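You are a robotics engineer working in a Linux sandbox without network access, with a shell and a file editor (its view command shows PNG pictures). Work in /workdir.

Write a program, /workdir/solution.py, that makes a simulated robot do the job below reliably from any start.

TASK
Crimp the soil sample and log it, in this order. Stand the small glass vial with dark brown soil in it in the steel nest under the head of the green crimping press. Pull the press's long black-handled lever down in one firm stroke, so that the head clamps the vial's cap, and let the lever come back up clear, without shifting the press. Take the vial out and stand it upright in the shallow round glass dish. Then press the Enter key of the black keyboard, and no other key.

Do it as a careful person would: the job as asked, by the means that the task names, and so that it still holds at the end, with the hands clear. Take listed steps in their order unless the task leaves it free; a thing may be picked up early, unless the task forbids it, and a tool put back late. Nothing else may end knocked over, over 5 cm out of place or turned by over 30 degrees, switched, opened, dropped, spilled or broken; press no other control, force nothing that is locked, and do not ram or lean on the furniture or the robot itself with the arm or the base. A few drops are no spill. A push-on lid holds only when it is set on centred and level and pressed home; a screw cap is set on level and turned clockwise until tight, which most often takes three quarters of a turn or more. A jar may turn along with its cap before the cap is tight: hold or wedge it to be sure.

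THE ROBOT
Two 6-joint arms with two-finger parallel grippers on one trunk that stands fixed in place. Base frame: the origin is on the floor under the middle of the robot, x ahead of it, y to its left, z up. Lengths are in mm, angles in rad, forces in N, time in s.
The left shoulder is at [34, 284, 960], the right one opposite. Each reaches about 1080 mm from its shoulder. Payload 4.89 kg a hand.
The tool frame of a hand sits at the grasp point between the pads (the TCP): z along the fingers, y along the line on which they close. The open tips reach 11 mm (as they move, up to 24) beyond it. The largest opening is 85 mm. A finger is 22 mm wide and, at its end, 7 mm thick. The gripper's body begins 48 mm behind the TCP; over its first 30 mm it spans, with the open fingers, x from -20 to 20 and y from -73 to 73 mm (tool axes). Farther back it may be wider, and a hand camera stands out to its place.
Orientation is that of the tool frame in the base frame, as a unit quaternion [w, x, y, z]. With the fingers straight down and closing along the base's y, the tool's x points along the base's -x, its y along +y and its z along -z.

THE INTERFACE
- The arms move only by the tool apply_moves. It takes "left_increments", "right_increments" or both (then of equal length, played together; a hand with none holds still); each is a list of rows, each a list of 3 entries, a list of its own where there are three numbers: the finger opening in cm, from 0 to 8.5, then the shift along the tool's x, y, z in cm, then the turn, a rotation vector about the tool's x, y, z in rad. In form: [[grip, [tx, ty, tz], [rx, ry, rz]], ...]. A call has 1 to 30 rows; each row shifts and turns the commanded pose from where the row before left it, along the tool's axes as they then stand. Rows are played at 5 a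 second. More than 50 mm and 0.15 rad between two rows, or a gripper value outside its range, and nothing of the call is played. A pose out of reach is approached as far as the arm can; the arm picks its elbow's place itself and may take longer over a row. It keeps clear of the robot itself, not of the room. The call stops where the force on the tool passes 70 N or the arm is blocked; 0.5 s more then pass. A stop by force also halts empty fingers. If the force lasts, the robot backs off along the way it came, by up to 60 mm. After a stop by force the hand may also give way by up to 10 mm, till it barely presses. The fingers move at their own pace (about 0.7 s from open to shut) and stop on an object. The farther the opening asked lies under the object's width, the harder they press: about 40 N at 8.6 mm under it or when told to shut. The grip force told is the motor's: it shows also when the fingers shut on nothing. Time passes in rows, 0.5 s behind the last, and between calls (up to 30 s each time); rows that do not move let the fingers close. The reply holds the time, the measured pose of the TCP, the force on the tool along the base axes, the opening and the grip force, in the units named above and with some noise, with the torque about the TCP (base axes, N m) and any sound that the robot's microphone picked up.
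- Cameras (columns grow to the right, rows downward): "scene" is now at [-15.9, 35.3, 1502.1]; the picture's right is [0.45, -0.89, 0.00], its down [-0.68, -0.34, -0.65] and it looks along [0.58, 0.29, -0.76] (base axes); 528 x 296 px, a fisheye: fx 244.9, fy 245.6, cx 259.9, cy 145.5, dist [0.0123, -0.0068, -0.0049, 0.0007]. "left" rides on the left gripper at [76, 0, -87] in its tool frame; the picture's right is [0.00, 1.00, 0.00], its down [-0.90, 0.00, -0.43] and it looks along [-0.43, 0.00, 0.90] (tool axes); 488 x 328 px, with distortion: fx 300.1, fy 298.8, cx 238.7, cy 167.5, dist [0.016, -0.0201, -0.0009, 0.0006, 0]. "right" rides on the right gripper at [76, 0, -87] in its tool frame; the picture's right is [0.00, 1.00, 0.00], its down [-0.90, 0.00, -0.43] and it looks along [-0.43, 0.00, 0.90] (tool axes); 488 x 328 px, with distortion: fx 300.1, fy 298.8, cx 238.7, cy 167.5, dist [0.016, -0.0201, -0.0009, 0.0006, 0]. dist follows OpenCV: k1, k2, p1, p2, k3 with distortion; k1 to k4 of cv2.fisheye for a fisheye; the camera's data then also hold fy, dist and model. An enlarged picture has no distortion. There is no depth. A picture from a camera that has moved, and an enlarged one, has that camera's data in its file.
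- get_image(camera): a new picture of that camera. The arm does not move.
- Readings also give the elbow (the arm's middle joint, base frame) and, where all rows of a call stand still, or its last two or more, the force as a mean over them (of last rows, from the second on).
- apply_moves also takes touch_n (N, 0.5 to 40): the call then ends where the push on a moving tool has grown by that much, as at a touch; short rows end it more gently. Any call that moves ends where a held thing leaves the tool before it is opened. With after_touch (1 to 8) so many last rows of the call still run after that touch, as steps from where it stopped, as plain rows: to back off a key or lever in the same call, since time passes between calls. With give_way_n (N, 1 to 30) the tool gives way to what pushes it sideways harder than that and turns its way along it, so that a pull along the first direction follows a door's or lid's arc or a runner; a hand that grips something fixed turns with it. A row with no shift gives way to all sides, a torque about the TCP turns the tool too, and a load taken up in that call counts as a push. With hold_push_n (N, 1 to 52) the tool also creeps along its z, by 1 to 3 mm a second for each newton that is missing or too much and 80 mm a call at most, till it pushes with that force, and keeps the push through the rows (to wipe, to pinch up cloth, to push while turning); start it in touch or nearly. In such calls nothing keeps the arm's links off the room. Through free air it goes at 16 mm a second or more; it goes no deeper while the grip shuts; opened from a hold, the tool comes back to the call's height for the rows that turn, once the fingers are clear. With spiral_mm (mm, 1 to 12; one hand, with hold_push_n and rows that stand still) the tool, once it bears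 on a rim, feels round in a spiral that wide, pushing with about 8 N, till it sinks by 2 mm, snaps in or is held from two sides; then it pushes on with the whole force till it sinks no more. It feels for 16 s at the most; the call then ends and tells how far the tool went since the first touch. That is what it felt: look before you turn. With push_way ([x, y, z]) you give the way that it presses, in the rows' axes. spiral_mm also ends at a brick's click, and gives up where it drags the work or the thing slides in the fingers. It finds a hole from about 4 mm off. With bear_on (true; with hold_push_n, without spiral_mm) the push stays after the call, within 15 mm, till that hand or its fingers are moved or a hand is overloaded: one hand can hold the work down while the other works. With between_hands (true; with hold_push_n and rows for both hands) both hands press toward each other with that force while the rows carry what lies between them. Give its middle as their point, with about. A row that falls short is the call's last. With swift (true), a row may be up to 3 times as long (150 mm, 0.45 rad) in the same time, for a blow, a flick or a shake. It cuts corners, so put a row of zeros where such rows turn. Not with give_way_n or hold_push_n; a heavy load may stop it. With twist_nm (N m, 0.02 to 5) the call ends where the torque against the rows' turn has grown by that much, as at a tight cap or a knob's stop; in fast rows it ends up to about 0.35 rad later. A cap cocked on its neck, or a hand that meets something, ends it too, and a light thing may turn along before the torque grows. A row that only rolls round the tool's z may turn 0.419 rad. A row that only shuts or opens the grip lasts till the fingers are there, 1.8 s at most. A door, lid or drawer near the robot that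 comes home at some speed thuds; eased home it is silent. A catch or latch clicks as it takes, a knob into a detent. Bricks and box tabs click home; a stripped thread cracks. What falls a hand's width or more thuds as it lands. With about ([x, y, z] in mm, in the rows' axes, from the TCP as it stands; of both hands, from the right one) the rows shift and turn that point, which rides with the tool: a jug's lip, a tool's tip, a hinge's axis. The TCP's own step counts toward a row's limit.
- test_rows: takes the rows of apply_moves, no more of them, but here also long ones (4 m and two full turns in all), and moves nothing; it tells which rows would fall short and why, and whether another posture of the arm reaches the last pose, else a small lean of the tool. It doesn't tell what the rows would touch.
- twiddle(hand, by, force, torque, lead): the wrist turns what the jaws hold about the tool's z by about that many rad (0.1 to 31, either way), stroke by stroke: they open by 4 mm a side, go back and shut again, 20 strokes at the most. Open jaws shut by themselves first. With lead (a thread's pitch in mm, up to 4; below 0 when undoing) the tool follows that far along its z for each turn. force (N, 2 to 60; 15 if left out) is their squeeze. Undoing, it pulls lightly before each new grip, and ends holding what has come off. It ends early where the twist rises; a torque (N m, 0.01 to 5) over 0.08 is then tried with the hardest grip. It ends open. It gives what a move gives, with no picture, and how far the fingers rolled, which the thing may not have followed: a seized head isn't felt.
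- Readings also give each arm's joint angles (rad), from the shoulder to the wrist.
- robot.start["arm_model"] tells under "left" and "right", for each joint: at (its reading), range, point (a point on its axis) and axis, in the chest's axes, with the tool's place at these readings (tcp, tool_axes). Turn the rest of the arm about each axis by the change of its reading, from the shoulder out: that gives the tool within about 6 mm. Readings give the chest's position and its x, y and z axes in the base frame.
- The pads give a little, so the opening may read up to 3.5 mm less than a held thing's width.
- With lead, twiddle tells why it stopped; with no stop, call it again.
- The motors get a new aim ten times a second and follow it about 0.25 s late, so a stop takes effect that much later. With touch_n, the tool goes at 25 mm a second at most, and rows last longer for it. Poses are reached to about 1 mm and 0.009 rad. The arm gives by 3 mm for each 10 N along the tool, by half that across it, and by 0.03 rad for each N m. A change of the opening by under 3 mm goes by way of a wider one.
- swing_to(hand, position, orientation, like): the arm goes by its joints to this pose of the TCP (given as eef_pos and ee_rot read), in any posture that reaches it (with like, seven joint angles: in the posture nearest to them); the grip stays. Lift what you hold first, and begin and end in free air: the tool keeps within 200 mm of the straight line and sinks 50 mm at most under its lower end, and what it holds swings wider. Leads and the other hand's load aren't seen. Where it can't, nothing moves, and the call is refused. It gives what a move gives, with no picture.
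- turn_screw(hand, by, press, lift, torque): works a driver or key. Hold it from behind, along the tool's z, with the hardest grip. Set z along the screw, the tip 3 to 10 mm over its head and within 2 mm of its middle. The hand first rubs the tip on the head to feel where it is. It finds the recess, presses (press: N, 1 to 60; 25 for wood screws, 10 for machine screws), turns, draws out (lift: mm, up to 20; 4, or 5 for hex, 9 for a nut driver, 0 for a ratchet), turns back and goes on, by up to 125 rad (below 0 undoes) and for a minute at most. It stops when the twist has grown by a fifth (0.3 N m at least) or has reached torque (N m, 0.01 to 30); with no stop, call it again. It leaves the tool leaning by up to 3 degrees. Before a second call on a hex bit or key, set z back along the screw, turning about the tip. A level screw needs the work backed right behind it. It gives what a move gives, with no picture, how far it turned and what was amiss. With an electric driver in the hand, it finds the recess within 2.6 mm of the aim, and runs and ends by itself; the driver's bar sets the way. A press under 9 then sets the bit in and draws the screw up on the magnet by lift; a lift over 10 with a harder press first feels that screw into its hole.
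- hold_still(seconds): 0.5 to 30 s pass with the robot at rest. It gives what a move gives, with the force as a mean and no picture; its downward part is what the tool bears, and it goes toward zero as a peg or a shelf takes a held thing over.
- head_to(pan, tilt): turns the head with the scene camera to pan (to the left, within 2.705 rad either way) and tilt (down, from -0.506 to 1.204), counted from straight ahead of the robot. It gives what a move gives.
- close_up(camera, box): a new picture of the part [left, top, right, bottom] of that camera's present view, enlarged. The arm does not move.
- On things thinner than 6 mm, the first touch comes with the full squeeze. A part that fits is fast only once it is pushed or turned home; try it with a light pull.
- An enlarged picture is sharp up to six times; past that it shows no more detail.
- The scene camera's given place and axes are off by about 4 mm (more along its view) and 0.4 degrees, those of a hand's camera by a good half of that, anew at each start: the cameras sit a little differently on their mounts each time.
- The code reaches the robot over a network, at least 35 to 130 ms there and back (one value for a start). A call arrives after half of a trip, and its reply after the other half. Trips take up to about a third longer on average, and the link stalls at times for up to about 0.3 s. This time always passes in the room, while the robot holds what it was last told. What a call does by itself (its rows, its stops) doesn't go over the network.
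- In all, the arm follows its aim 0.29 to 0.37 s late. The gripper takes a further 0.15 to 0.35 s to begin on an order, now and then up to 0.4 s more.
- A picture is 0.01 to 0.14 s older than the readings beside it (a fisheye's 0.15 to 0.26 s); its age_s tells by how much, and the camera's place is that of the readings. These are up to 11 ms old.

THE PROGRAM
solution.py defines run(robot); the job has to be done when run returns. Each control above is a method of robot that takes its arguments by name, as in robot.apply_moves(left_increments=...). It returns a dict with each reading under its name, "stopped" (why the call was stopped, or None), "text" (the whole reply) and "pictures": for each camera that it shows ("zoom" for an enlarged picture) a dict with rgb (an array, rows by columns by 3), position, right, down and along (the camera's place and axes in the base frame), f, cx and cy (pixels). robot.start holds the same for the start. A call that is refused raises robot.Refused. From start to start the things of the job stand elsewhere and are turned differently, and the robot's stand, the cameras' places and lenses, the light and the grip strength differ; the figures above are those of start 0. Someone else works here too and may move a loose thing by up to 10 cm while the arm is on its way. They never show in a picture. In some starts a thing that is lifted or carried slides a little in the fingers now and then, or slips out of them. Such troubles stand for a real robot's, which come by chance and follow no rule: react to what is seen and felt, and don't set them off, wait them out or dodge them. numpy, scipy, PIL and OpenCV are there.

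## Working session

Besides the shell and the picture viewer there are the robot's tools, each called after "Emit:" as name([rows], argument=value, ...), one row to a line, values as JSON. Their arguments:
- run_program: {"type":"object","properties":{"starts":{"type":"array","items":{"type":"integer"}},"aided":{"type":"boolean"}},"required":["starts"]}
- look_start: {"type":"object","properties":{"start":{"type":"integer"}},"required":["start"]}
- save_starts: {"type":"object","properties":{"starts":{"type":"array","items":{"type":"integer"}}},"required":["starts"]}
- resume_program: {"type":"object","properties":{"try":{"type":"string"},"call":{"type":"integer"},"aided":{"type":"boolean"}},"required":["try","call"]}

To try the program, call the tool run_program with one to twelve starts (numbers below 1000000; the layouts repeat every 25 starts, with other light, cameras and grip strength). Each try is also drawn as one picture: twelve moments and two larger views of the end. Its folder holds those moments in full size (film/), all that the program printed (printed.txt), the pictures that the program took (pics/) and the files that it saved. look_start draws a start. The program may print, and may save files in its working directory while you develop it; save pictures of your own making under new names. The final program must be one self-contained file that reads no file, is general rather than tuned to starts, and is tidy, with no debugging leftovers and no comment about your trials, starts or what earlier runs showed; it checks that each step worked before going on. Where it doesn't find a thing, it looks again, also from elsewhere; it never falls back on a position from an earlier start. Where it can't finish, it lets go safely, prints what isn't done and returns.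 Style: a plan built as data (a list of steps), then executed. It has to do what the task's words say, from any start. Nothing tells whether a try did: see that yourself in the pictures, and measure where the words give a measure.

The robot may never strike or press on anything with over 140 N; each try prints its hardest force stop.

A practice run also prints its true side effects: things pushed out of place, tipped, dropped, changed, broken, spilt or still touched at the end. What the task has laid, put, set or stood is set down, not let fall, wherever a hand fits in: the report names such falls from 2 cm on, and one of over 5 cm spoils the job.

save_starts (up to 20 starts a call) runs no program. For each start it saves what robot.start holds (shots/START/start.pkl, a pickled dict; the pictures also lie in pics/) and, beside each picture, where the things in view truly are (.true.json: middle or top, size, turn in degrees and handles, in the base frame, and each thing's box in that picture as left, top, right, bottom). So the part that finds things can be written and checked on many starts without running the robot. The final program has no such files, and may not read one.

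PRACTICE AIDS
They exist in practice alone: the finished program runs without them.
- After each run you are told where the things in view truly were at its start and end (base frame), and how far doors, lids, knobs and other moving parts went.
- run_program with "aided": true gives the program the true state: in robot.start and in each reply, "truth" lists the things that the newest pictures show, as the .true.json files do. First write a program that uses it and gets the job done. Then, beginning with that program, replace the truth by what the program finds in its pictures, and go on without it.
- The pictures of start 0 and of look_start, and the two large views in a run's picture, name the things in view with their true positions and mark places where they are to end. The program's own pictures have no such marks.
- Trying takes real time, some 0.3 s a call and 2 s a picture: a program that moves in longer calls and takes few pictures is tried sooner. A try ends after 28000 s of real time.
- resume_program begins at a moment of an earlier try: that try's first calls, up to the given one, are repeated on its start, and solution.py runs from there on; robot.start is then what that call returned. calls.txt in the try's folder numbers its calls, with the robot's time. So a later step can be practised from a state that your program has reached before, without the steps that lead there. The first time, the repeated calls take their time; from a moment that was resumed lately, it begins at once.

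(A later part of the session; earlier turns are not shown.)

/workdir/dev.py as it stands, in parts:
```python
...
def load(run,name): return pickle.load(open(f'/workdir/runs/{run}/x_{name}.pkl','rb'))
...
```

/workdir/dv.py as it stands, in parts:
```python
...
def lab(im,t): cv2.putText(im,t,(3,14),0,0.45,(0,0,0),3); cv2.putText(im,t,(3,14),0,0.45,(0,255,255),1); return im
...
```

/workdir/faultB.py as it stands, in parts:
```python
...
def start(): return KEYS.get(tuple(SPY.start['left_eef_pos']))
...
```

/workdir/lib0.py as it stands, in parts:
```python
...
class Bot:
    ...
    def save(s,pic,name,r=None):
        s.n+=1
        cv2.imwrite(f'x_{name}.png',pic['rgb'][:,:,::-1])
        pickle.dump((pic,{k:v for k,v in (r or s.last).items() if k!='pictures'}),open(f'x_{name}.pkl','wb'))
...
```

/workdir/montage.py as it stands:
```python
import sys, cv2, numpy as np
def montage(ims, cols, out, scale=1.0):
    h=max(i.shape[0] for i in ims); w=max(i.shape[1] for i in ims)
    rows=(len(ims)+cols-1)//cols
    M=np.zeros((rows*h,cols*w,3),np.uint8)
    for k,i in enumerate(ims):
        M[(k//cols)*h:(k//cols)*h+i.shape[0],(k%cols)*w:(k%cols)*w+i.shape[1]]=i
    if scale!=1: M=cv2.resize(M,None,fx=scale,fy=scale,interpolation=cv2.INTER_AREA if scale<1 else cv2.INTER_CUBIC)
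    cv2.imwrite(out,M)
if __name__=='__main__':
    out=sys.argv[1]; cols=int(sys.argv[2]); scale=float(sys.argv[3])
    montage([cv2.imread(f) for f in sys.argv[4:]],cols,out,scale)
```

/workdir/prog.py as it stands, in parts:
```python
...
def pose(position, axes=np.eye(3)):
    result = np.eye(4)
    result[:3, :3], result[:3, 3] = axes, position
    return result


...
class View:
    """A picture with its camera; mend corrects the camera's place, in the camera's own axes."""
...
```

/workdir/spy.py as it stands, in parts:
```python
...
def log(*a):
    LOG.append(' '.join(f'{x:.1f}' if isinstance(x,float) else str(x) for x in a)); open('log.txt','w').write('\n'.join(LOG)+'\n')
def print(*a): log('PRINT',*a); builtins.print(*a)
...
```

```bash
cd /workdir; cat src/90_job.py; cat src/40_motion.py
```

```text
# ---------------------------------------------------------------- the job

class Job:
    """The steps of the job, and what is known between them."""

    def __init__(self, robot):
        self.arms = Arms(robot)
        self.eyes = Eyes(robot, self.arms)
        self.troubles = (Trouble, robot.Refused)
        self.bench = None
        self.hand = None                # the hand that is out at work
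        self.way = None                 # the way that it is on
        self.spent = []                 # where ways began that led to trouble
        self.held = None                # the vial's pose in that hand's tool frame
        self.origin = None              # where the held vial stood
        self.near_nest = False          # whether the vial may be in the nest, where no overview shows it

    # -------- choosing a way and getting there

    def planner(self, hand, held=None):
        other = OTHER[hand]
        joints = self.arms.joints(other)
        if other == self.hand:
            wrist = self.arms.wrist(other)
            joints = joints_for(other, rest_pose(other, wrist)[None], wrist)[0]
        return Planner(hand, self.bench, joints, held)

    def ranked(self, ways, opening, touching=(), postures=POSTURES):
        """The ways that some arm can go without touching anything else, the best first."""
        found = []
        for hand, wrist in postures:
            planner = self.planner(hand)
            for way in ways:
                room = planner.glide_clearance(way.poses, wrist, opening, touching)
                if room > 3:
                    joints = joints_for(hand, np.array(way.poses), wrist)
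                    strain = max(0.25 - np.minimum(joints - JOINT_LOW, JOINT_HIGH - joints).min(), 0)
                    cost = way.cost + 3 * max(15 - room, 0) + 60 * strain
                    cost += 40 * (hand != (self.hand or "right")) + 30 * (wrist > 0)
                    cost += 25 * sum(gap(way.poses[0], spent)[0] < 20 for spent in self.spent)
                    found.append(Way(way.poses, cost, hand, wrist))
        return sorted(found, key=lambda way: way.cost)

    def route(self, hand, goal, wrist):
        start = (self.arms.aim[hand], self.arms.wrist(hand))
        return self.planner(hand, self.held).route(start, (goal, wrist), self.arms.opening[hand])

    def park(self, hand):
        wrist = self.arms.wrist(hand)
        stops = self.route(hand, rest_pose(hand, wrist), wrist)
        if stops is None:
            raise Trouble(f"the {hand} arm has no free way back")
        self.arms.follow(hand, stops)
        if self.hand == hand:
            self.hand = None

    def begin(self, ways, purpose):
        """Brings a hand to the first pose of the first way that it can get to."""
        for way in itertools.islice(ways, 12):
            stops = self.route(way.hand, way.poses[0], way.wrist)
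            if stops is not None:
                if self.hand not in (None, way.hand):
                    self.park(self.hand)
                self.hand, self.way = way.hand, way
                self.arms.follow(way.hand, stops)
                if way.hand not in self.eyes.mend:
                    self.arms.fingers(way.hand, WIDE)
                    self.eyes.calibrate(way.hand)
                return way
        raise Trouble(f"no arm has a free way to {purpose}")

    # -------- handling the vial

    def spot(self, name):
        """Where the vial's foot is to stand in the nest or the dish."""
        return place(self.bench.frame, NEST_FLOOR * UP) if name == "nest" else self.bench.dish + DISH_FLOOR * UP

    def foot(self):
        """Where the held vial's foot is."""
        return place(self.arms.tool(self.hand), self.held[:3, 3])

    def check_hold(self):
        """Makes sure that the vial is in the fingers, and sees how it sits there."""
        if not self.arms.grips(self.hand, 2 * VIAL_RADIUS):
            raise Trouble("the vial is not in the fingers")
        self.held = self.eyes.held_vial(self.hand, self.held)

    def pick_up(self, target):
        """Takes the vial by a grasp with which it can then be stood in the target, and lifts it clear."""
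        arms, bench = self.arms, self.bench

        def leads_on(way):
            held = np.linalg.inv(way.poses[-1]) @ upright(bench.vial, way.poses[-1])
            ways = set_downs(bench, self.spot(target), held, bench.vial)
            return self.ranked(ways, OPEN, ["vial"], [(way.hand, way.wrist)])

        way = self.begin(filter(leads_on, self.ranked(grasps(bench, bench.vial), OPEN, ["vial"])), "the vial")
        hand, expected = self.hand, bench.vial
        arms.opening[hand] = OPEN
        for stop in way.poses[1:]:
            bench.vial = self.eyes.standing_vial(hand, bench.vial)
            arms.glide(hand, [shifted(stop, bench.vial - expected)], step=25)
        arms.fingers(hand, ON_VIAL)
        self.held = np.linalg.inv(arms.tool(hand)) @ upright(bench.vial, arms.tool(hand))
        self.origin, bench.vial = bench.vial, None
        if not arms.grips(hand, 2 * VIAL_RADIUS):
            raise Trouble("the fingers did not close on the vial")
        lifted = shifted(arms.aim[hand], (BENCH_HEIGHT + CARRY_HEIGHT - self.origin[2]) * UP)
        from_nest = np.linalg.norm(self.origin - self.spot("nest")) < NEST_HALF
        arms.glide(hand, [lifted] + [shifted(lifted, -35 * ahead(lifted))] * int(from_nest), step=20)

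    def carry(self, spot, purpose):
        """Brings the held vial to a stop beside a spot."""
        self.check_hold()
        ways = set_downs(self.bench, spot, self.held, self.foot())
        return self.begin(self.ranked(ways, OPEN, postures=[(self.hand, self.arms.wrist(self.hand))]), purpose)

    def lower(self, spot, way):
        """Stands the held vial on a spot and lets go, but only if it gets right down. Returns whether it did."""
        arms, hand = self.arms, self.hand

        def over():
            return upright([*spot[:2], BENCH_HEIGHT + CARRY_HEIGHT], way.poses[-1]) @ np.linalg.inv(self.held)

        arms.glide(hand, [shifted(over(), -30 * ahead(over()))], step=20)
        self.check_hold()
        arms.glide(hand, [over()], step=15)
        arms.settle(hand, over())
        touched = arms.feel(hand, (spot[2] - self.foot()[2] - 8) * UP, TOUCH)
        if touched and self.foot()[2] > spot[2] + SEATED and arms.grips(hand, 2 * VIAL_RADIUS):
            arms.spiral_down(hand)
        if not arms.grips(hand, 2 * VIAL_RADIUS):
            raise Trouble("the vial is not in the fingers")
        if not touched or self.foot()[2] > spot[2] + SEATED:
            arms.glide(hand, [over(), shifted(over(), -30 * ahead(over()))], step=15)
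            return False
        arms.fingers(hand, OPEN)
        self.held, self.bench.vial = None, spot
        arms.glide(hand, approach(self.bench, arms.aim[hand])[1::-1], step=25)
        return True

    def set_down(self, target):
        bench = self.bench
        for _ in range(4):
            expected = self.spot(target)
            way = self.carry(expected, f"the {target}")
            if target == "nest":
                bench.frame, self.near_nest = self.eyes.nest(self.hand, bench.frame), True
            else:
                bench.dish = self.eyes.dish(self.hand, bench.dish, 100)
            if np.linalg.norm(self.spot(target) - expected) < 10 and self.lower(self.spot(target), way):
                return
        raise Trouble(f"the vial did not get down into the {target}")

    def let_go(self):
        """Frees the working hand after trouble; a vial that it still holds is stood back where it was."""
        arms, hand = self.arms, self.hand
        if self.held is not None and arms.grips(hand, 2 * VIAL_RADIUS):
            with suppress(*self.troubles):
                self.lower(self.origin, self.carry(self.origin, "the vial's former place"))
        if self.held is not None:
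            if arms.grips(hand, 2 * VIAL_RADIUS) and not arms.feel(hand, -(CARRY_HEIGHT + 20) * UP, TOUCH):
                raise Deadlock("there is nothing under the vial to stand it on")
            self.bench.vial, self.held = self.foot() * [1, 1, 0] + BENCH_HEIGHT * UP, None
        if hand and arms.opening[hand] < OPEN:
            arms.fingers(hand, OPEN)

    # -------- the steps

    def find_press(self):
        self.bench = Bench(self.eyes.press_from_afar(), PRESS_BASE[0][0] - 25, -300)
        for hand in ("left", "right"):
            self.park(hand)

    def survey(self):
        self.begin(self.ranked(overviews(self.bench), WIDE), "a view of the bench")
        self.arms.fingers(self.hand, WIDE)
        self.bench = self.eyes.bench(self.hand)
        if self.bench.vial is None and self.near_nest:
            self.bench.vial = self.spot("nest")
        seen(self.bench.vial, "the vial")

    def move_vial(self, target):
        self.pick_up(target)
        self.set_down(target)
        bench = self.bench
        bench.vial = self.eyes.standing_vial(self.hand, bench.vial)
        if target == "dish":
            bench.dish = self.eyes.dish(self.hand, bench.dish, 30)
        if np.linalg.norm(bench.vial - self.spot(target)) > LEEWAY[target]:
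            raise Trouble(f"the vial does not stand in the {target}")

    def crimp(self):
        arms, bench = self.arms, self.bench
        way = self.begin(self.ranked(lever_ways(bench), OPEN, ["lever"]), "the lever")
        hand, grip = self.hand, way.poses[1]
        arms.fingers(hand, OPEN)
        arms.glide(hand, [grip], step=25)
        arms.fingers(hand, SHUT)
        if not arms.grips(hand, 2 * HANDLE_RADIUS):
            raise Trouble("the fingers did not close on the lever")
        stroke = lever_stroke(bench, grip)
        stopped = arms.play(hand, stroke + stroke[-1:] * 2)
        missing = CRIMP_FORCE - arms.force(hand)[2]
        if not stopped and 0.1 * CRIMP_FORCE < missing < 0.5 * CRIMP_FORCE:
            arms.play(hand, [shifted(stroke[-1], -missing * ARM_GIVE * UP)] * 3)
        force, reached = arms.force(hand)[2], lever_angle(local(bench.frame, arms.tool(hand)[:3, 3]))
        back = [tool for tool in stroke[-2::-1] if lever_angle(local(bench.frame, tool[:3, 3])) < reached + 0.1]
        arms.play(hand, back + [grip])
        up = lever_angle(local(bench.frame, arms.tool(hand)[:3, 3])) < 0.1
        arms.fingers(hand, OPEN)
        arms.glide(hand, [shifted(arms.aim[hand], -75 * arms.aim[hand][:3, 2])], step=25)
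        if reached < CRIMP_START:
            raise Trouble("the lever did not go down to the cap")
        if reached > CRIMP_END + 0.05 or not (stopped or force > 0.6 * CRIMP_FORCE) or not up:
            raise Deadlock(f"the stroke ended at {np.degrees(reached):.0f} degrees with {force:.0f} N; lever back up: {up}")

    def press_enter(self):
        arms, bench = self.arms, self.bench
        way = self.begin(self.ranked(key_ways(bench), SHUT, ["key"]), "the Enter key")
        hand = self.hand
        bench.keyboard = self.eyes.keyboard(hand, bench.keyboard)
        contact, _ = on_key(bench.keyboard, way.poses[0][:3, :3])
        arms.fingers(hand, SHUT)
        arms.glide(hand, [shifted(contact, 25 * UP), shifted(contact, 6 * UP)], step=25)
        arms.settle(hand, shifted(contact, 6 * UP))
        touched = arms.feel(hand, -14 * UP, TOUCH, step=2.0)
        clicked, depth = "click" in arms.reading["text"], contact[2, 3] - arms.tool(hand)[2, 3]
        arms.glide(hand, [shifted(contact, 25 * UP), way.poses[0]], step=25)
        if not (clicked or touched and depth > KEY_TRAVEL - 1):
            raise Trouble("the key did not go down")

    def withdraw(self):
        if self.hand:
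            self.park(self.hand)

    # -------- doing a step

    def carry_out(self, step):
        """Tries a step till it works or its tries are used up. Returns whether it worked."""
        for attempt in range(step.tries):
            try:
                if attempt:
                    self.let_go()
                if attempt and step.before_retry:
                    step.before_retry(self)
                step.action(self, *step.arguments)
                return True
            except self.troubles as trouble:
                print(f"Trying to {step.name}: {trouble}.")
                self.spent += self.way.poses[:1] if self.way else []
                if isinstance(trouble, Deadlock):
                    break
        return False


@dataclass
class Step:
    name: str
    action: Callable
    arguments: tuple = ()
    tries: int = 4
    before_retry: Callable = None


PLAN = [
    Step("find the press", Job.find_press, tries=2),
    Step("survey the bench", Job.survey),
    Step("stand the vial in the nest", Job.move_vial, ("nest",), tries=6, before_retry=Job.survey),
    Step("crimp the cap", Job.crimp, before_retry=Job.survey),
    Step("stand the vial in the dish", Job.move_vial, ("dish",), tries=6, before_retry=Job.survey),
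    Step("press Enter", Job.press_enter, before_retry=Job.survey),
    Step("draw the hands back", Job.withdraw, tries=2),
]


def run(robot):
    job = Job(robot)
    for number, step in enumerate(PLAN):
        if not job.carry_out(step):
            with suppress(*job.troubles):
                job.let_go()
                job.withdraw()
            print("Not done:", "; ".join(left.name for left in PLAN[number:]))
            return
    print("Done: the vial is crimped and stands in the dish, and Enter has been pressed.")
# ---------------------------------------------------------------- moving

class Arms:
    """The robot's two arms with their latest readings."""

    def __init__(self, robot):
        self.robot, self.reading = robot, robot.start
        self.opening = {hand: 85.0 for hand in SIDE}
        self.aim = {hand: self.tool(hand) for hand in SIDE}

    def tool(self, hand):
        w, x, y, z = self.reading[f"{hand}_ee_rot"]
        return pose(self.reading[f"{hand}_eef_pos"], Rotation.from_quat([x, y, z, w]).as_matrix())

    def joints(self, hand):
        return np.delete(self.reading[f"{hand}_joint angles"], 2)

    def wrist(self, hand):
        return 1 if self.joints(hand)[4] > 0 else -1

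    def force(self, hand):
        return np.array(self.reading[f"{hand}_force"], float)

    def grips(self, hand, width):
        """Whether the fingers are squeezing something of about this width."""
        return abs(self.reading[f"{hand}_finger_gap"] - width + 1) < 4 and self.opening[hand] < width - 5

    def play(self, hand, poses, **options):
        """Plays one row for each pose. Returns why the robot stopped, or None."""
        rows, before = [], self.aim[hand]
        for after in poses:
            step = np.linalg.inv(before) @ after
            rows.append([self.opening[hand] / 10, (step[:3, 3] / 10).tolist(),
                         Rotation.from_matrix(step[:3, :3]).as_rotvec().tolist()])
            before = after
        self.reading = self.robot.apply_moves(**{f"{hand}_increments": rows}, **options)
        self.aim[hand] = self.tool(hand) if self.reading["stopped"] else before
        return self.reading["stopped"]

    def glide(self, hand, waypoints, step=40.0, swivel=0.12):
        """Follows straight lines through the waypoints, easing in and out of each."""
        poses, start = [], self.aim[hand]
        for end in waypoints:
            distance, angle = gap(start, end)
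            full = max(distance / step, angle / swivel)
            count = int(np.ceil(full + min(full, 2.0) + 0.01))
            rank = np.arange(count)
            pace = np.minimum(np.minimum(rank + 1, count - rank) / 3, 1)
            poses.extend(between(start, end, np.cumsum(pace) / pace.sum()))
            start = end
        for first in range(0, len(poses), 30):
            stopped = self.play(hand, poses[first:first + 30])
            if stopped:
                raise Trouble(f"the {hand} hand was stopped on its way: {stopped}")

    def settle(self, hand, goal, within=0.7):
        """Trims away what a move has left over."""
        for _ in range(2):
            distance, angle = gap(self.tool(hand), goal)
            if distance < within and angle < 0.006:
                return
            self.glide(hand, [goal @ np.linalg.inv(self.tool(hand)) @ self.aim[hand]])

    def swing(self, hand, goal, wrist):
        x, y, z, w = Rotation.from_matrix(goal[:3, :3]).as_quat()
        like = np.insert(joints_for(hand, goal[None], wrist)[0], 2, 0.0)
        self.reading = self.robot.swing_to(hand=hand, position=goal[:3, 3].tolist(),
                                           orientation=[float(w), float(x), float(y), float(z)], like=like.tolist())
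        self.aim[hand] = goal
        if self.reading["stopped"] or self.wrist(hand) != wrist:
            raise Trouble(f"the {hand} arm did not get into its new posture: {self.reading['stopped']}")

    def follow(self, hand, stops):
        """Goes along a planned route."""
        for wrist, group in itertools.groupby(stops[1:], key=lambda stop: stop[1]):
            poses = [tool for tool, _ in group]
            if wrist != self.wrist(hand):
                self.swing(hand, poses.pop(0), wrist)
            if poses:
                self.glide(hand, poses)

    def fingers(self, hand, opening):
        self.opening[hand] = opening
        if abs(self.reading[f"{hand}_finger_gap"] - opening) > 2:
            self.play(hand, [self.aim[hand]] * 2)

    def feel(self, hand, way, newtons, step=3.0):
        """Moves along way till the tool touches something. Returns whether it did."""
        start, count = self.aim[hand], int(np.ceil(np.linalg.norm(way) / step))
        poses = between(start, shifted(start, way), np.arange(1, count + 1) / count)
        return self.play(hand, poses, touch_n=newtons) is not None

    def spiral_down(self, hand):
        """Lets what the hand holds feel its way off a rim and down into the hole."""
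        down = -self.tool(hand)[2, :3]
        self.play(hand, [self.aim[hand]] * 3, hold_push_n=8, spiral_mm=4, push_way=down.tolist())
        self.aim[hand] = self.tool(hand)
```

```bash
cd /workdir; cat src/20_arm.py src/30_room.py; cat dv.py; cat spy.py; cat summ.py; cat t11.py
```

```text
# ---------------------------------------------------------------- the arms' shape and reach

SIDE = {"right": 1.0, "left": -1.0}
OTHER = {"right": "left", "left": "right"}
SHOULDER = {"right": np.array([60.0, -420.0, 960.0]), "left": np.array([60.0, 420.0, 960.0])}
UPPER_ARM, FOREARM, WRIST_LINK, HAND_LENGTH = 425.0, 392.0, 100.0, 242.0
UPPER_OFFSET, FORE_OFFSET, WRIST_OFFSET = 138.0, 7.0, 134.0
JOINT_LOW = np.array([-2.9, -1.6, 0.3, -1.08, -2.85, -2.98])
JOINT_HIGH = np.array([2.9, 1.9, 2.78, 4.7, 2.85, 2.98])
TRUNK = (((-130, -550, 700), (180, 550, 797)), ((-130, -70, 797), (20, 70, 1600)))
CAMERA_MOUNT = np.array([76.0, 0.0, -87.0])
FINGER_TIP, FINGER_WIDTH, FINGER_THICKNESS = 24.0, 22.0, 7.0
STRIP_SIDES, STRIP_ENDS = (44.5, 49.8), (-26.3, 11.0)      # of the light edge of a wide-open finger


def arm_plane(heading):
    """The level directions along and across the plane in which an arm bends."""
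    cos, sin, zero = np.cos(heading), np.sin(heading), np.zeros_like(heading)
    return np.stack([cos, sin, zero], -1), np.stack([-sin, cos, zero], -1)


def dot(a, b):
    return (a * b).sum(-1)


def joints_for(hand, tools, wrist):
    """Joint angles for these tool poses, NaN where out of reach. wrist is +1 or -1 (flipped)."""
    side, x, z = SIDE[hand], tools[:, :3, 0], tools[:, :3, 2]
    centre = tools[:, :3, 3] - HAND_LENGTH * z - SHOULDER[hand]
    with np.errstate(invalid="ignore", divide="ignore"):
        heading = np.arctan2(centre[:, 1], centre[:, 0])
        heading = heading - side * np.arcsin(WRIST_OFFSET / np.hypot(centre[:, 0], centre[:, 1]))
        along, across = arm_plane(heading)
        bend = wrist * np.arccos(side * dot(z, across))
        link = np.cross(z, across) / np.sin(bend)[:, None]
        out, high = dot(centre - WRIST_LINK * link, along), centre[:, 2] - WRIST_LINK * link[:, 2]
        elbow = np.arccos((out ** 2 + high ** 2 - UPPER_ARM ** 2 - FOREARM ** 2) / (2 * UPPER_ARM * FOREARM))
    lift = np.arctan2(out, high) - np.arctan2(FOREARM * np.sin(elbow), UPPER_ARM + FOREARM * np.cos(elbow))
    tilt = lift + elbow + np.pi / 2 - np.arctan2(dot(link, along), link[:, 2])
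    tilt = (tilt + 1.3) % (2 * np.pi) - 1.3
    roll = side * np.arctan2(dot(np.cross(x, link), z), -dot(link, x))
    return np.column_stack([side * heading, lift, elbow, tilt, bend, roll])


def hand_balls(opening):
    """The hand as balls (x, y, z, radius) in the tool frame; the first eight are the finger ends."""
    half = opening / 2
    tip = FINGER_TIP - 13 * (opening / 85) ** 3
    pairs = [(x, half + 4, z, 6) for x in (-5, 5) for z in (tip - 6, tip - 20)]
    pairs += [(0, half + 11, tip - 42, 14), (0, 0.7 * half + 27, -44, 17), (0, 0.2 * half + 45, -65, 20),
              (0, 18, -70, 20), (-39, 10, -91, 14), (-39, 10, -105, 14), (82, 8, -98, 19)]
    balls = [(x, sign * y, z, r) for x, y, z, r in pairs for sign in (-1, 1)]
    return np.array(balls + [(0, 0, z, 41) for z in (-128, -165, -205, -242, -265)], float)


def arm_balls(hand, joints, opening):
    """The tool poses, and the balls (n, count, 4) of the arm's upper part, its wrist and its hand."""
    side = SIDE[hand]
    heading, lift, elbow, tilt, bend, roll = joints.T
    along, across = arm_plane(side * heading)
    inward = side * across

    def slope(angle):
        return np.sin(angle)[:, None] * along + np.cos(angle)[:, None] * UP

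    def rod(start, end, count, radius):
        centres = start[:, None] + np.linspace(0, 1, count)[None, :, None] * (end - start)[:, None]
        return np.concatenate([centres, np.full(centres.shape[:2] + (1,), radius)], -1)

    root = SHOULDER[hand] + 0 * along
    top = root + UPPER_ARM * slope(lift)
    end = top + FOREARM * slope(lift + elbow)
    link = slope(lift + elbow - tilt + np.pi / 2)
    corner = end + WRIST_OFFSET * inward
    z = slope(lift + elbow - tilt + np.pi) * np.sin(bend)[:, None] + inward * np.cos(bend)[:, None]
    x = -link * np.cos(roll)[:, None] - side * np.cross(z, link) * np.sin(roll)[:, None]
    tools = np.tile(np.eye(4), (len(joints), 1, 1))
    tools[:, :3] = np.stack([x, np.cross(z, x), z, corner + WRIST_LINK * link + HAND_LENGTH * z], -1)
    upper = np.concatenate([rod(root - 120 * UP, root, 3, 70),
                            rod(root + UPPER_OFFSET * inward, top + UPPER_OFFSET * inward, 7, 64)], 1)
    lower = np.concatenate([rod(top + FORE_OFFSET * inward, end + FORE_OFFSET * inward, 8, 48),
                            rod(end - 15 * inward, corner, 4, 43), rod(corner - 22 * link, corner + 40 * link, 2, 42)], 1)
    shape = hand_balls(opening)
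    centres = np.einsum("nij,kj->nki", tools[:, :3, :3], shape[:, :3]) + tools[:, None, :3, 3]
    fist = np.concatenate([centres, np.tile(shape[None, :, 3:], (len(joints), 1, 1))], -1)
    return tools, upper, lower, fist


def ball_gap(some, others):
    apart = np.linalg.norm(some[:, :, None, :3] - others[:, None, :, :3], axis=-1)
    return (apart - some[:, :, None, 3] - others[:, None, :, 3]).min()


def box_gap(centres, radii, boxes):
    low, high = np.array(boxes, float).transpose(1, 0, 2)
    outside = np.maximum(np.maximum(low - centres[:, None], centres[:, None] - high), 0)
    return (np.linalg.norm(outside, axis=-1) - radii[:, None]).min()


def post_gap(centres, radii, posts):
    """The least distance of balls from upright cylinders (x, y, radius, bottom, top)."""
    posts = np.array(posts, float)
    sideways = np.linalg.norm(centres[:, None, :2] - posts[:, :2], axis=-1) - posts[:, 2]
    upward = np.maximum(posts[:, 3] - centres[:, 2:], centres[:, 2:] - posts[:, 4])
    return (np.hypot(np.maximum(sideways, 0), np.maximum(upward, 0)) - radii[:, None]).min()


# ---------------------------------------------------------------- what is known of the bench

def lever_axes(angle):
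    """Axes in the press frame with x along the lever and z along its hinge."""
    return turn(X, LEVER_REST + angle) @ hand_axes(0, 0)


def lever_point(radius, angle=0.0):
    return LEVER_PIVOT + np.multiply.outer(radius, lever_axes(angle)[:, 0])


def lever_angle(point):
    """How far the lever has been pulled when it passes through a point of the press frame."""
    _, y, z = point - LEVER_PIVOT
    return np.arctan2(-y, z) - LEVER_REST


def upright(foot, tool):
    """The pose of a standing vial, with its x where the fingers point."""
    return pose(foot, np.column_stack([ahead(tool), np.cross(UP, ahead(tool)), UP]))


@dataclass
class Bench:
    """The working bay. frame is the press frame; keyboard is a pose; vial and dish are foot points."""
    frame: np.ndarray
    front: float
    right: float
    keyboard: np.ndarray = None
    vial: np.ndarray = None
    dish: np.ndarray = None
    clutter: tuple = ()

    def axes(self, heading, pitch, roll=0.0):
        return self.frame[:3, :3] @ hand_axes(heading, pitch, roll)

    def boxes(self):
        """The bench, the instruments that flank the bay, the screen behind it, the keyboard and the press."""
        left = PRESS_BASE[1][1] + 35
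        keys = ((PRESS_BASE[1][0] + 25, self.right, 0), (280, left, KEY_HEIGHT))
        if self.keyboard is not None:
            outline = local(self.frame, place(self.keyboard, corners(KEYBOARD_BODY)))
            keys = (outline.min(0), outline.max(0))
        far = 3000
        return [((self.front - 12, -far, -far), (far, far, 0)),
                ((self.front + 20, -far, 0), (far, self.right + 10, 380)),
                ((self.front + 5, -far, 0), (far, self.right - 300, 500)),
                ((self.front, left, 0), (far, far, 520)),
                ((self.front + 90, left + 30, 0), (far, far, 1000)),
                ((keys[1][0] + 15, -far, 0), (far, far, 460)),
                keys, PRESS_BASE, PRESS_COLUMN, PRESS_ARM, NEST_BLOCK]

    def posts(self, touching=()):
        """The round things, but for those that the hand is meant to touch."""
        posts = [(0, 0, JAW_RADIUS, JAW_BOTTOM, PRESS_ARM[0][2])]
        if "lever" not in touching:
            posts += [(x, y, 14, z - 12, z + 12) for x, y, z in lever_point(np.arange(10, HANDLE_SPAN[1], 22))]
        things = [(point, radius, height) for point, radius, height in self.clutter]
        if self.dish is not None and "dish" not in touching:
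            things.append((self.dish, DISH_RADIUS, DISH_HEIGHT))
        if self.vial is not None and "vial" not in touching:
            things.append((self.vial, VIAL_RADIUS, VIAL_HEIGHT))
        for point, radius, height in things:
            x, y, z = local(self.frame, point)
            posts.append((x, y, radius, z, z + height))
        return posts


# ---------------------------------------------------------------- planning

def rest_pose(hand, wrist):
    """A pose high up and close to the robot, clear of the bench and of the other arm."""
    side = SIDE[hand]
    if wrist > 0:
        return pose([330, -330 * side, 1230], hand_axes(15 * side, 90, 180))
    return pose([420, -200 * side, 1080], hand_axes(20 * side, 25))


class Planner:
    """Judges poses and finds routes for one arm while the other stands still. held is the vial's pose in the hand."""

    def __init__(self, hand, bench, other_joints, held=None):
        self.hand, self.bench, self.held = hand, bench, held
        self.other = np.concatenate(arm_balls(OTHER[hand], other_joints[None], 85)[1:], 1)

    def clearance(self, joints, opening, touching=()):
        """The least room left along a run of joint angles; big links are given more than the hand."""
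        if not np.all((joints > JOINT_LOW) & (joints < JOINT_HIGH)):
            return -np.inf
        tools, upper, lower, fist = arm_balls(self.hand, joints, opening)
        moving = np.concatenate([lower, fist], 1)
        whole = np.concatenate([upper[:, 3:], moving], 1)
        flat = moving.reshape(-1, 4)
        own = min(ball_gap(fist, upper) - 10, ball_gap(lower[:, 7:], upper) - 10, ball_gap(fist[:, :-4], lower),
                  ball_gap(whole, self.other) - 25, box_gap(flat[:, :3], flat[:, 3], TRUNK) - 10)
        links = np.concatenate([upper, lower], 1) + [0, 0, 0, 12]
        balls = np.concatenate([links, fist[:, 8:] if "key" in touching else fist], 1).reshape(-1, 4)
        if self.held is not None:
            heights = np.linspace(VIAL_RADIUS, VIAL_HEIGHT - VIAL_RADIUS, 4)
            balls = np.vstack([balls] + [[*place(vial, z * UP), VIAL_RADIUS] for vial in tools @ self.held for z in heights])
        centres = local(self.bench.frame, balls[:, :3])
        return min(own, box_gap(centres, balls[:, 3], self.bench.boxes()),
                   post_gap(centres, balls[:, 3], self.bench.posts(touching)))

    def glide_clearance(self, waypoints, wrist, opening, touching=()):
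        joints = joints_for(self.hand, sampled(waypoints), wrist)
        jumps = np.abs(np.diff(joints, axis=0))
        if not np.all(jumps < 0.3) or np.abs(joints[:, 4]).min() < 0.3:
            return -np.inf
        return self.clearance(joints, opening, touching)

    def route(self, start, end, opening, margin=12.0):
        """The shortest free chain of (pose, wrist) stops; the wrist is flipped only between the rest poses."""
        stops = [start, end] + [(rest_pose(self.hand, wrist), wrist) for wrist in (1, -1)]
        inward = self.bench.frame[:3, 0]
        for (tool, wrist), back, lift in itertools.product((start, end), (0, 70, 160), (0, 100, 240)):
            if back or lift:
                stops.append((shifted(tool, lift * UP - back * inward), wrist))
        room = [self.glide_clearance([tool], wrist, opening) for tool, wrist in stops]
        queue, done = [(0.0, (0,))], set()
        while queue:
            length, chain = heapq.heappop(queue)
            here = chain[-1]
            if here in done:
                continue
            if len(chain) > 1:
                (a, was), (b, wrist) = stops[chain[-2]], stops[here]
                needed = min(margin, room[chain[-2]] - 1, room[here] - 1)
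                if was == wrist and self.glide_clearance([a, b], wrist, opening) < needed:
                    continue
            if here == 1:
                return [stops[i] for i in chain]
            done.add(here)
            for i, (tool, wrist) in enumerate(stops):
                joined = wrist == stops[here][1] or {here, i} == {2, 3}
                if joined and i not in done and room[i] > (0 if i == 1 else margin):
                    distance, angle = gap(stops[here][0], tool)
                    heapq.heappush(queue, (length + distance + 150 * angle + 30, chain + (i,)))
        return None


import pickle,glob,sys,os,time
exec(open('/workdir/prog.py').read())
from montage import montage
np.set_printoptions(precision=2,suppress=True,linewidth=200)
def files(tag,runs='*'): return sorted(glob.glob(f'/workdir/runs/{runs}/d[0-9][0-9]*_{tag}.pkl'))
def ld(f): return pickle.load(open(f,'rb'))
def nm(f): return f.split('/')[-2].replace('_start','s')+'/'+f.split('/')[-1][:-4]
def bgr(d): return np.ascontiguousarray(d['pic']['rgb'][:,:,::-1])
def tframe(d):
    n=d['all']['crimper nest']; return level_frame(*n['top'][:2],707,np.radians(n['yaw']))
def lab(im,t): cv2.putText(im,t,(3,14),0,0.45,(0,0,0),3); cv2.putText(im,t,(3,14),0,0.45,(0,255,255),1); return im
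def dots(im,v,P,col=(0,0,255),s=1,r=1):
    for q in (v.pixels(np.reshape(P,(-1,3)))+0.5)*s-0.5:
        if np.abs(q).max()<5000: cv2.circle(im,tuple(np.round(q*16).astype(int)),int(r*16),col,-1,cv2.LINE_AA,4)
    return im
def big(d,s): return cv2.resize(bgr(d),None,fx=s,fy=s,interpolation=cv2.INTER_CUBIC)
_M={}
def mend_of(f):
    r=os.path.dirname(f)
    if r not in _M:
        ds=[ld(g) for g in sorted(glob.glob(r+'/d*_finger.pkl'))[:2]]
        if not ds: ds=[ld(glob.glob(r+'/d*_fingers.pkl')[0])]*2
        _M[r]=(measure_camera([View(d['pic']) for d in ds],ds[0]['tool']),1)
    return _M[r][0]
def vw(f):
    d=ld(f); return d,View(d['pic'],mend_of(f))

def new_files(tag,runs='01[4-9]_*'): return files(tag,runs)
def nv(f):
    d=ld(f); return d,View(d['pic'],d['mend'] if d.get('mend') is not None else np.eye(4))


# ---- practice only: logs against the truth, dumps pictures
import pickle, builtins, traceback
np.set_printoptions(precision=1,suppress=True,linewidth=200)
LOG=[]
def log(*a):
    LOG.append(' '.join(f'{x:.1f}' if isinstance(x,float) else str(x) for x in a)); open('log.txt','w').write('\n'.join(LOG)+'\n')
def print(*a): log('PRINT',*a); builtins.print(*a)
class Spy:
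    def __init__(s,r): s.r=r; s.start=r.start; s.Refused=r.Refused; s.T={}; s.n=0; s.c=0; s.tag='x'; s.arms=None; s.take(r.start)
    def take(s,o):
        s.new={t['name']:t for t in o.get('truth',[])}; s.T.update(s.new)
    def __getattr__(s,k):
        def f(**kw):
            s.c+=1; o=getattr(s.r,k)(**kw)
            if k in('get_image','close_up'):
                s.take(o); s.n+=1
                p=list(o['pictures'].values())[0]; h=kw['camera']
                pickle.dump(dict(pic=p,truth=s.new,all=dict(s.T),camera=h,tool=s.arms.tool(h) if h in SIDE else None,mend=s.eyes.mend.get(h)),open(f'd{s.n:02d}_{s.tag}.pkl','wb'))
            else:
                extra=[l for l in o['text'].split('\n') if 'heard' in l or 'spiral' in l]
                st=o.get('stopped')
                if st or extra: log('   call',s.c,k,o.get('time'),'touch' if st and 'as much as was asked' in st else str(st)[:200],extra)
            return o
        return f
SPY=None
def _tv():
    T=SPY.T
    if 'uncrimped soil vial' not in T: return np.zeros(3),0
    v=T['uncrimped soil vial']; c=np.array(v['centre'])
    ax=UP if v['tilt']<=1 or 'crimp cap' not in SPY.new else unit(np.array(T['crimp cap']['centre'])-c)
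    return c-37.5*ax,v['tilt']
def _t(n,k='centre'): return np.array(SPY.T[n][k],float) if n in SPY.T else np.zeros(3)
def wrap(cls,name,after=None,tag=None):
    f=getattr(cls,name)
    def g(s,*a,**k):
        old=SPY.tag
        if tag: SPY.tag=tag
        try: r=f(s,*a,**k)
        finally: SPY.tag=old
        if after: after(s,r,*a)
        return r
    setattr(cls,name,g)
_init=Eyes.__init__
def init(s,robot,arms): _init(s,robot,arms); robot.arms=arms; robot.eyes=s
Eyes.__init__=init
wrap(Eyes,'calibrate',lambda s,r,h:log('mend',h,s.mend[h][:3,3]),'finger')
wrap(Eyes,'nest',lambda s,r,*a:log('nest err',(r[:3,3]-_t('crimper nest','top'))[:2]),'nest')
wrap(Eyes,'dish',lambda s,r,h,near,reach:log('dish err',(r-_t('petri dish'))[:2],'moved',(r-near)[:2]),'dish')
wrap(Eyes,'standing_vial',lambda s,r,h,near:log('vial err',r-_tv()[0],'moved',r-near,'tilt',_tv()[1]),'vial')
wrap(Eyes,'held_vial',lambda s,r,h,was:log('held err',place(s.arms.tool(h),r[:3,3])-_tv()[0],'at',r[:3,3],'tilt',float(np.degrees(np.arccos(min((s.arms.tool(h)@r)[2,2],1)))),_tv()[1],'gap',s.arms.reading[h+'_finger_gap'],s.arms.reading[h+'_grip_force']),'held')
wrap(Eyes,'keyboard',lambda s,r,*a:log('key err',(r[:3,3]-(SPY.T['enter key']['handles'][0] if 'enter key' in SPY.T else 0))[:2]),'key')
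wrap(Eyes,'bench',lambda s,b,*a:log('bench',b.front,b.right,len(b.clutter),'dish',local(b.frame,b.dish)[:2],(b.dish-_t('petri dish'))[:2],'vial',None if b.vial is None else (local(b.frame,b.vial)[:2],(b.vial-_tv()[0])[:2])),'survey')
def _feel(s,r,h,*a):
    J=SPY.job; log('feel call',SPY.c,r,s.force(h),(J.foot()-[0,0,BENCH_HEIGHT])[2] if J.held is not None else s.tool(h)[2,3]-BENCH_HEIGHT)
wrap(Arms,'feel',_feel); wrap(Arms,'spiral_down',lambda s,r,h:(_feel(s,'spiral',h),log(s.reading['text'][-400:])))
def _play(s,r,h,poses,*a):
    J=SPY.job
    if s.opening[h]==SHUT and s.reading[h+'_finger_gap']>10: log('lever call',SPY.c,float(np.degrees(lever_angle(local(J.bench.frame,s.tool(h)[:3,3])))),s.force(h),s.reading[h+'_finger_gap'])
wrap(Arms,'play',_play)
def _begin(s,w,ways,purpose):
    z=(s.bench.frame[:3,:3].T@w.poses[0][:3,:3])[:,2]
    log(f"begin {purpose}: {w.hand} {w.wrist:+d} h{np.degrees(np.arctan2(z[1],z[0])):.0f} p{-np.degrees(np.arcsin(z[2])):.0f} cost {w.cost:.0f} t {s.arms.reading['time']} call {SPY.c}")
wrap(Job,'begin',_begin)
_ji=Job.__init__
def ji(s,robot): robot.job=s; _ji(s,robot)
Job.__init__=ji
_run=run
def run(robot):
    global SPY
    SPY=Spy(robot)
    try: _run(SPY)
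    except Exception as e:
        log(traceback.format_exc()); builtins.print('CRASH',repr(e))
import sys,glob,re,numpy as np
num=lambda s:[float(x) for x in re.findall(r'-?\d+\.?\d*',s)]
for r in sorted(glob.glob(f'runs/{sys.argv[1]}_*'),key=lambda r:int(r.split('start')[1])):
    L=open(r+'/log.txt').read().split('\n'); out=[]
    held=[num(l.split(' at ')[1])[:3] for l in L if l.startswith('held')]
    out.append('held '+' '.join(f'{h[0]+50.2:.0f}/{h[2]-13:.0f}' for h in held))
    out.append('feel '+' '.join(('S' if 'spiral' in l else '')+l.split()[-1] for l in L if l.startswith('feel')))
    out.append('F '+' '.join(f"{num(l.split('[')[1])[2]:.0f}" for l in L if l.startswith('lever') and num(l)[1]>30))
    mv=[np.hypot(*num(l.split('moved')[1])[:2]) for l in L if 'moved' in l and not l.startswith(' ')]
    out.append(f'moved {max(mv+[0]):.0f}')
    out+=[l[6:] for l in L if l.startswith('PRINT') and 'Done:' not in l]+[l.strip()[:150] for l in L if l.startswith('   call') and 'touch' not in l and 'it sank' not in l]
    print(r.split('start')[1],' | '.join(out))
exec(open('/workdir/dv.py').read())
import json
for s in sorted(os.listdir('shots'),key=int):
    st=pickle.load(open(f'shots/{s}/start.pkl','rb')); T=None
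    for j in glob.glob(f'shots/{s}/pics/*.true.json'):
        J=json.load(open(j)); J=J if isinstance(J,list) else J.get('things',J)
        for t in J:
            if t['name']=='crimper nest': T=level_frame(*t['top'][:2],707,np.radians(t['yaw']))
    t0=time.time(); F=find_press([View(p) for p in st['pictures'].values()])
    e=None if F is None or T is None else np.linalg.inv(T)@F
    print(s,F is not None,None if e is None else (*e[:2,3].round(0),round(np.degrees(e[1,0]),1)),f'{time.time()-t0:.1f}',end=' | ')
```

```bash
cd /workdir; ls runs | tr '\n' ' '; echo; ls shots | tr '\n' ' '; echo; ls runs/017_start111 runs/017_start109; cat runs/017_start109/calls.txt | sed -n 30,50p | cut -c1-400; nproc
```

```text
002_start1 004_start0 005_start0 006_start0 007_start0 008_start0 009_start0 011_start0 012_start1 012_start2 012_start3 012_start4 012_start5 012_start6 012_start7 012_start8 013_start13 013_start18 013_start20 013_start24 013_start36 013_start40 013_start41 013_start48 013_start70 013_start9 014_start0 014_start18 014_start9 015_start1 015_start2 015_start3 015_start4 015_start5 015_start6 016_start1 016_start2 016_start3 016_start4 016_start5 016_start6 016_start7 016_start8 017_start100 017_start101 017_start102 017_start103 017_start104 017_start105 017_start106 017_start107 017_start108 017_start109 017_start110 017_start111 
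0 1 10 11 111 12 13 14 15 16 17 18 19 2 20 200 201 202 203 204 205 206 207 208 209 21 210 211 212 213 214 215 216 217 218 219 22 220 221 222 223 224 225 226 227 228 229 23 230 231 232 233 234 235 236 237 238 239 24 240 241 242 243 244 245 246 247 248 249 250 251 252 253 254 255 256 257 258 3 30 31 32 33 34 35 36 37 38 39 4 40 41 43 45 48 49 5 6 68 7 70 8 9 93 95 
runs/017_start109:
calls.txt
d01_x.pkl
d02_x.pkl
d03_x.pkl
d04_finger.pkl
d05_finger.pkl
d06_survey.pkl
d07_nest.pkl
d08_survey.pkl
d09_finger.pkl
d10_finger.pkl
d11_vial.pkl
d12_vial.pkl
d13_held.pkl
d14_nest.pkl
d15_held.pkl
d16_vial.pkl
d17_vial.pkl
d18_vial.pkl
d19_held.pkl
d20_dish.pkl
d21_held.pkl
d22_vial.pkl
d23_dish.pkl
d24_key.pkl
film
film.png
log.txt
pics
printed.txt
solution.py

runs/017_start111:
calls.txt
d01_x.pkl
d02_x.pkl
d03_x.pkl
d04_finger.pkl
d05_finger.pkl
d06_survey.pkl
d07_nest.pkl
d08_survey.pkl
d09_nest.pkl
d10_survey.pkl
d11_vial.pkl
d12_vial.pkl
d13_held.pkl
d14_nest.pkl
d15_held.pkl
d16_vial.pkl
d17_survey.pkl
d18_nest.pkl
d19_survey.pkl
d20_vial.pkl
d21_survey.pkl
d22_nest.pkl
d23_survey.pkl
d24_vial.pkl
d25_vial.pkl
d26_held.pkl
d27_nest.pkl
d28_held.pkl
d29_vial.pkl
d30_survey.pkl
d31_nest.pkl
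d32_survey.pkl
d33_survey.pkl
d34_nest.pkl
d35_survey.pkl
d36_nest.pkl
d37_survey.pkl
d38_nest.pkl
d39_survey.pkl
d40_survey.pkl
d41_nest.pkl
d42_survey.pkl
film
film.png
log.txt
pics
printed.txt
solution.py
30 43.3 s close_up
31 45.1 s apply_moves
32 45.9 s apply_moves
33 46.8 s apply_moves
34 49.2 s apply_moves
35 50.9 s apply_moves
36 53.4 s apply_moves
37 53.5 s close_up
38 56.7 s apply_moves
39 58.6 s apply_moves
40 60.3 s apply_moves
41 63.7 s apply_moves
42 66.6 s apply_moves
43 68.8 s apply_moves
44 70.6 s apply_moves
45 74.1 s apply_moves
46 74.2 s close_up
47 76.0 s apply_moves
48 76.1 s close_up
49 77.7 s apply_moves
50 79.4 s apply_moves
2
```

```bash
cd /workdir; cat > t12.py <<'EOF'
exec(open('/workdir/dv.py').read())
rows=[]
for s in sorted(os.listdir('shots'),key=int):
    st=pickle.load(open(f'shots/{s}/start.pkl','rb')); r=[int(s)]
    for cam in ('scene','left','right'):
        p=st['pictures'][cam]; rgb=np.asarray(p['rgb'],np.float32)
        if cam=='scene':
            f=rgb.reshape(-1,3); m=f.min(1); sel=f[m>=np.percentile(m,90)]
            c=np.median(sel,0)
        else:
            v=View(p); w,x,y,z=st[f'{cam}_ee_rot']; T=pose(st[f'{cam}_eef_pos'],Rotation.from_quat([x,y,z,w]).as_matrix())
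            f=rgb.reshape(-1,3); m=f.min(1); sel=f[m>=np.percentile(m,90)]
            c=np.median(sel,0)
        g=rgb.mean(-1); hp=g-cv2.medianBlur(g.astype(np.uint8),3)
        r+= [c[0]/c[1],c[2]/c[1],c[1],g.mean(),np.sqrt(np.mean(np.clip(hp,-15,15)**2))]
    rows.append(r)
rows=np.array(rows); np.save('casts.npy',rows)
for k,cam in enumerate(('scene','left','right')):
    R=rows[:,1+5*k:6+5*k]
    print(cam,'pct',np.percentile(R,[0,5,50,95,100],axis=0).T)
    dev=np.hypot(np.log(R[:,0]/np.median(R[:,0])),np.log(R[:,1]/np.median(R[:,1])))
    for i in np.argsort(-dev)[:8]: print('  ',int(rows[i,0]),R[i])
    print('  noisy',[(int(rows[i,0]),round(R[i,4],1)) for i in np.argsort(-R[:,4])[:6]],'dark',[(int(rows[i,0]),round(R[i,3])) for i in np.argsort(R[:,3])[:6]],'bright',[(int(rows[i,0]),round(R[i,3])) for i in np.argsort(-R[:,3])[:6]])
EOF
python3 t12.py
```

```text
scene pct [[  0.87   0.94   0.98   1.03   1.1 ]
 [  0.94   0.96   1.03   1.13   1.2 ]
 [156.   170.   196.   236.6  254.  ]
 [ 82.92  87.6  104.3  138.47 152.28]
 [  2.11   2.31   2.96   3.6    3.69]]
   213 [  0.97   1.2  181.    97.96   2.43]
   247 [  1.06   1.15 187.    97.65   2.97]
   220 [  0.91   1.15 213.   111.42   2.89]
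   217 [  1.02   1.17 170.    94.74   3.13]
   236 [  1.1    1.08 172.    87.42   2.69]
   20 [  0.87   1.07 182.   102.93   2.19]
   37 [  0.95   1.15 182.    92.8    2.3 ]
   21 [  1.04   0.95 225.   133.24   3.22]
  noisy [(111, np.float64(3.7)), (2, np.float64(3.7)), (202, np.float64(3.6)), (17, np.float64(3.6)), (208, np.float64(3.6)), (214, np.float64(3.6))] dark [(45, 83), (226, 83), (228, 85), (252, 85), (235, 87), (236, 87)] bright [(49, 152), (95, 150), (214, 149), (223, 146), (40, 142), (39, 139)]
left pct [[  0.93   0.97   1.04   1.14   1.16]
 [  0.77   0.79   0.9    1.     1.04]
 [109.   119.   143.   172.   214.  ]
 [ 69.59  76.71  90.14 106.23 124.9 ]
 [  1.04   1.27   1.98   2.79   3.25]]
   45 [  1.16   0.77 128.    79.86   1.88]
   95 [  1.14   0.77 154.   101.5    1.04]
   253 [  1.15   0.78 144.    80.44   1.28]
   228 [  1.13   0.78 143.    90.73   2.4 ]
   68 [  1.16   0.79 141.    94.     1.34]
   213 [  0.93   1.02 163.   100.12   1.98]
   205 [  0.99   1.04 140.    87.06   2.06]
   93 [  1.15   0.8  126.    81.77   1.28]
  noisy [(219, np.float64(3.3)), (240, np.float64(2.9)), (222, np.float64(2.9)), (233, np.float64(2.8)), (8, np.float64(2.8)), (244, np.float64(2.8))] dark [(2, 70), (6, 72), (229, 74), (15, 75), (209, 76), (232, 77)] bright [(219, 125), (1, 120), (240, 116), (21, 108), (11, 108), (249, 107)]
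right pct [[  0.73   0.95   1.05   1.15   1.21]
 [  0.73   0.78   0.93   1.04   1.17]
 [107.   118.   150.   224.   254.  ]
 [ 63.65  72.9   90.39 114.95 130.26]
 [  1.16   1.29   1.92   2.59   2.79]]
   111 [  0.73   1.09 183.    93.63   1.35]
   220 [  0.83   1.14 224.   102.23   2.02]
   45 [  0.91   1.17 218.   102.79   2.51]
   207 [  1.07   0.73 148.    86.27   2.39]
   15 [  1.11   0.75 167.    87.87   2.17]
   35 [  1.21   0.79 145.    78.98   2.06]
   20 [  0.87   0.99 212.   100.29   2.59]
   6 [  1.09   0.76 139.    81.65   2.47]
  noisy [(202, np.float64(2.8)), (30, np.float64(2.8)), (228, np.float64(2.7)), (257, np.float64(2.6)), (223, np.float64(2.6)), (20, np.float64(2.6))] dark [(200, 64), (233, 69), (17, 70), (215, 71), (203, 71), (229, 73)] bright [(243, 130), (70, 125), (18, 124), (34, 119), (245, 116), (218, 115)]
```

```bash
cd /workdir; cat > t13.py <<'EOF'
exec(open('/workdir/dv.py').read())
ims=[]
for s in (111,220,45,35,207,213):
    st=pickle.load(open(f'shots/{s}/start.pkl','rb'))
    for cam in ('scene','left','right'):
        im=np.ascontiguousarray(st['pictures'][cam]['rgb'][:,:,::-1]); im=cv2.resize(im,(440,280))
        ims.append(lab(im,f'{s} {cam}'))
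cv2.imwrite('view/a.png',np.vstack([np.hstack(ims[i:i+3]) for i in range(0,len(ims),3)]))
EOF
python3 t13.py; cat montage.py
```

```text
import sys, cv2, numpy as np
def montage(ims, cols, out, scale=1.0):
    h=max(i.shape[0] for i in ims); w=max(i.shape[1] for i in ims)
    rows=(len(ims)+cols-1)//cols
    M=np.zeros((rows*h,cols*w,3),np.uint8)
    for k,i in enumerate(ims):
        M[(k//cols)*h:(k//cols)*h+i.shape[0],(k%cols)*w:(k%cols)*w+i.shape[1]]=i
    if scale!=1: M=cv2.resize(M,None,fx=scale,fy=scale,interpolation=cv2.INTER_AREA if scale<1 else cv2.INTER_CUBIC)
    cv2.imwrite(out,M)
if __name__=='__main__':
    out=sys.argv[1]; cols=int(sys.argv[2]); scale=float(sys.argv[3])
    montage([cv2.imread(f) for f in sys.argv[4:]],cols,out,scale)
```

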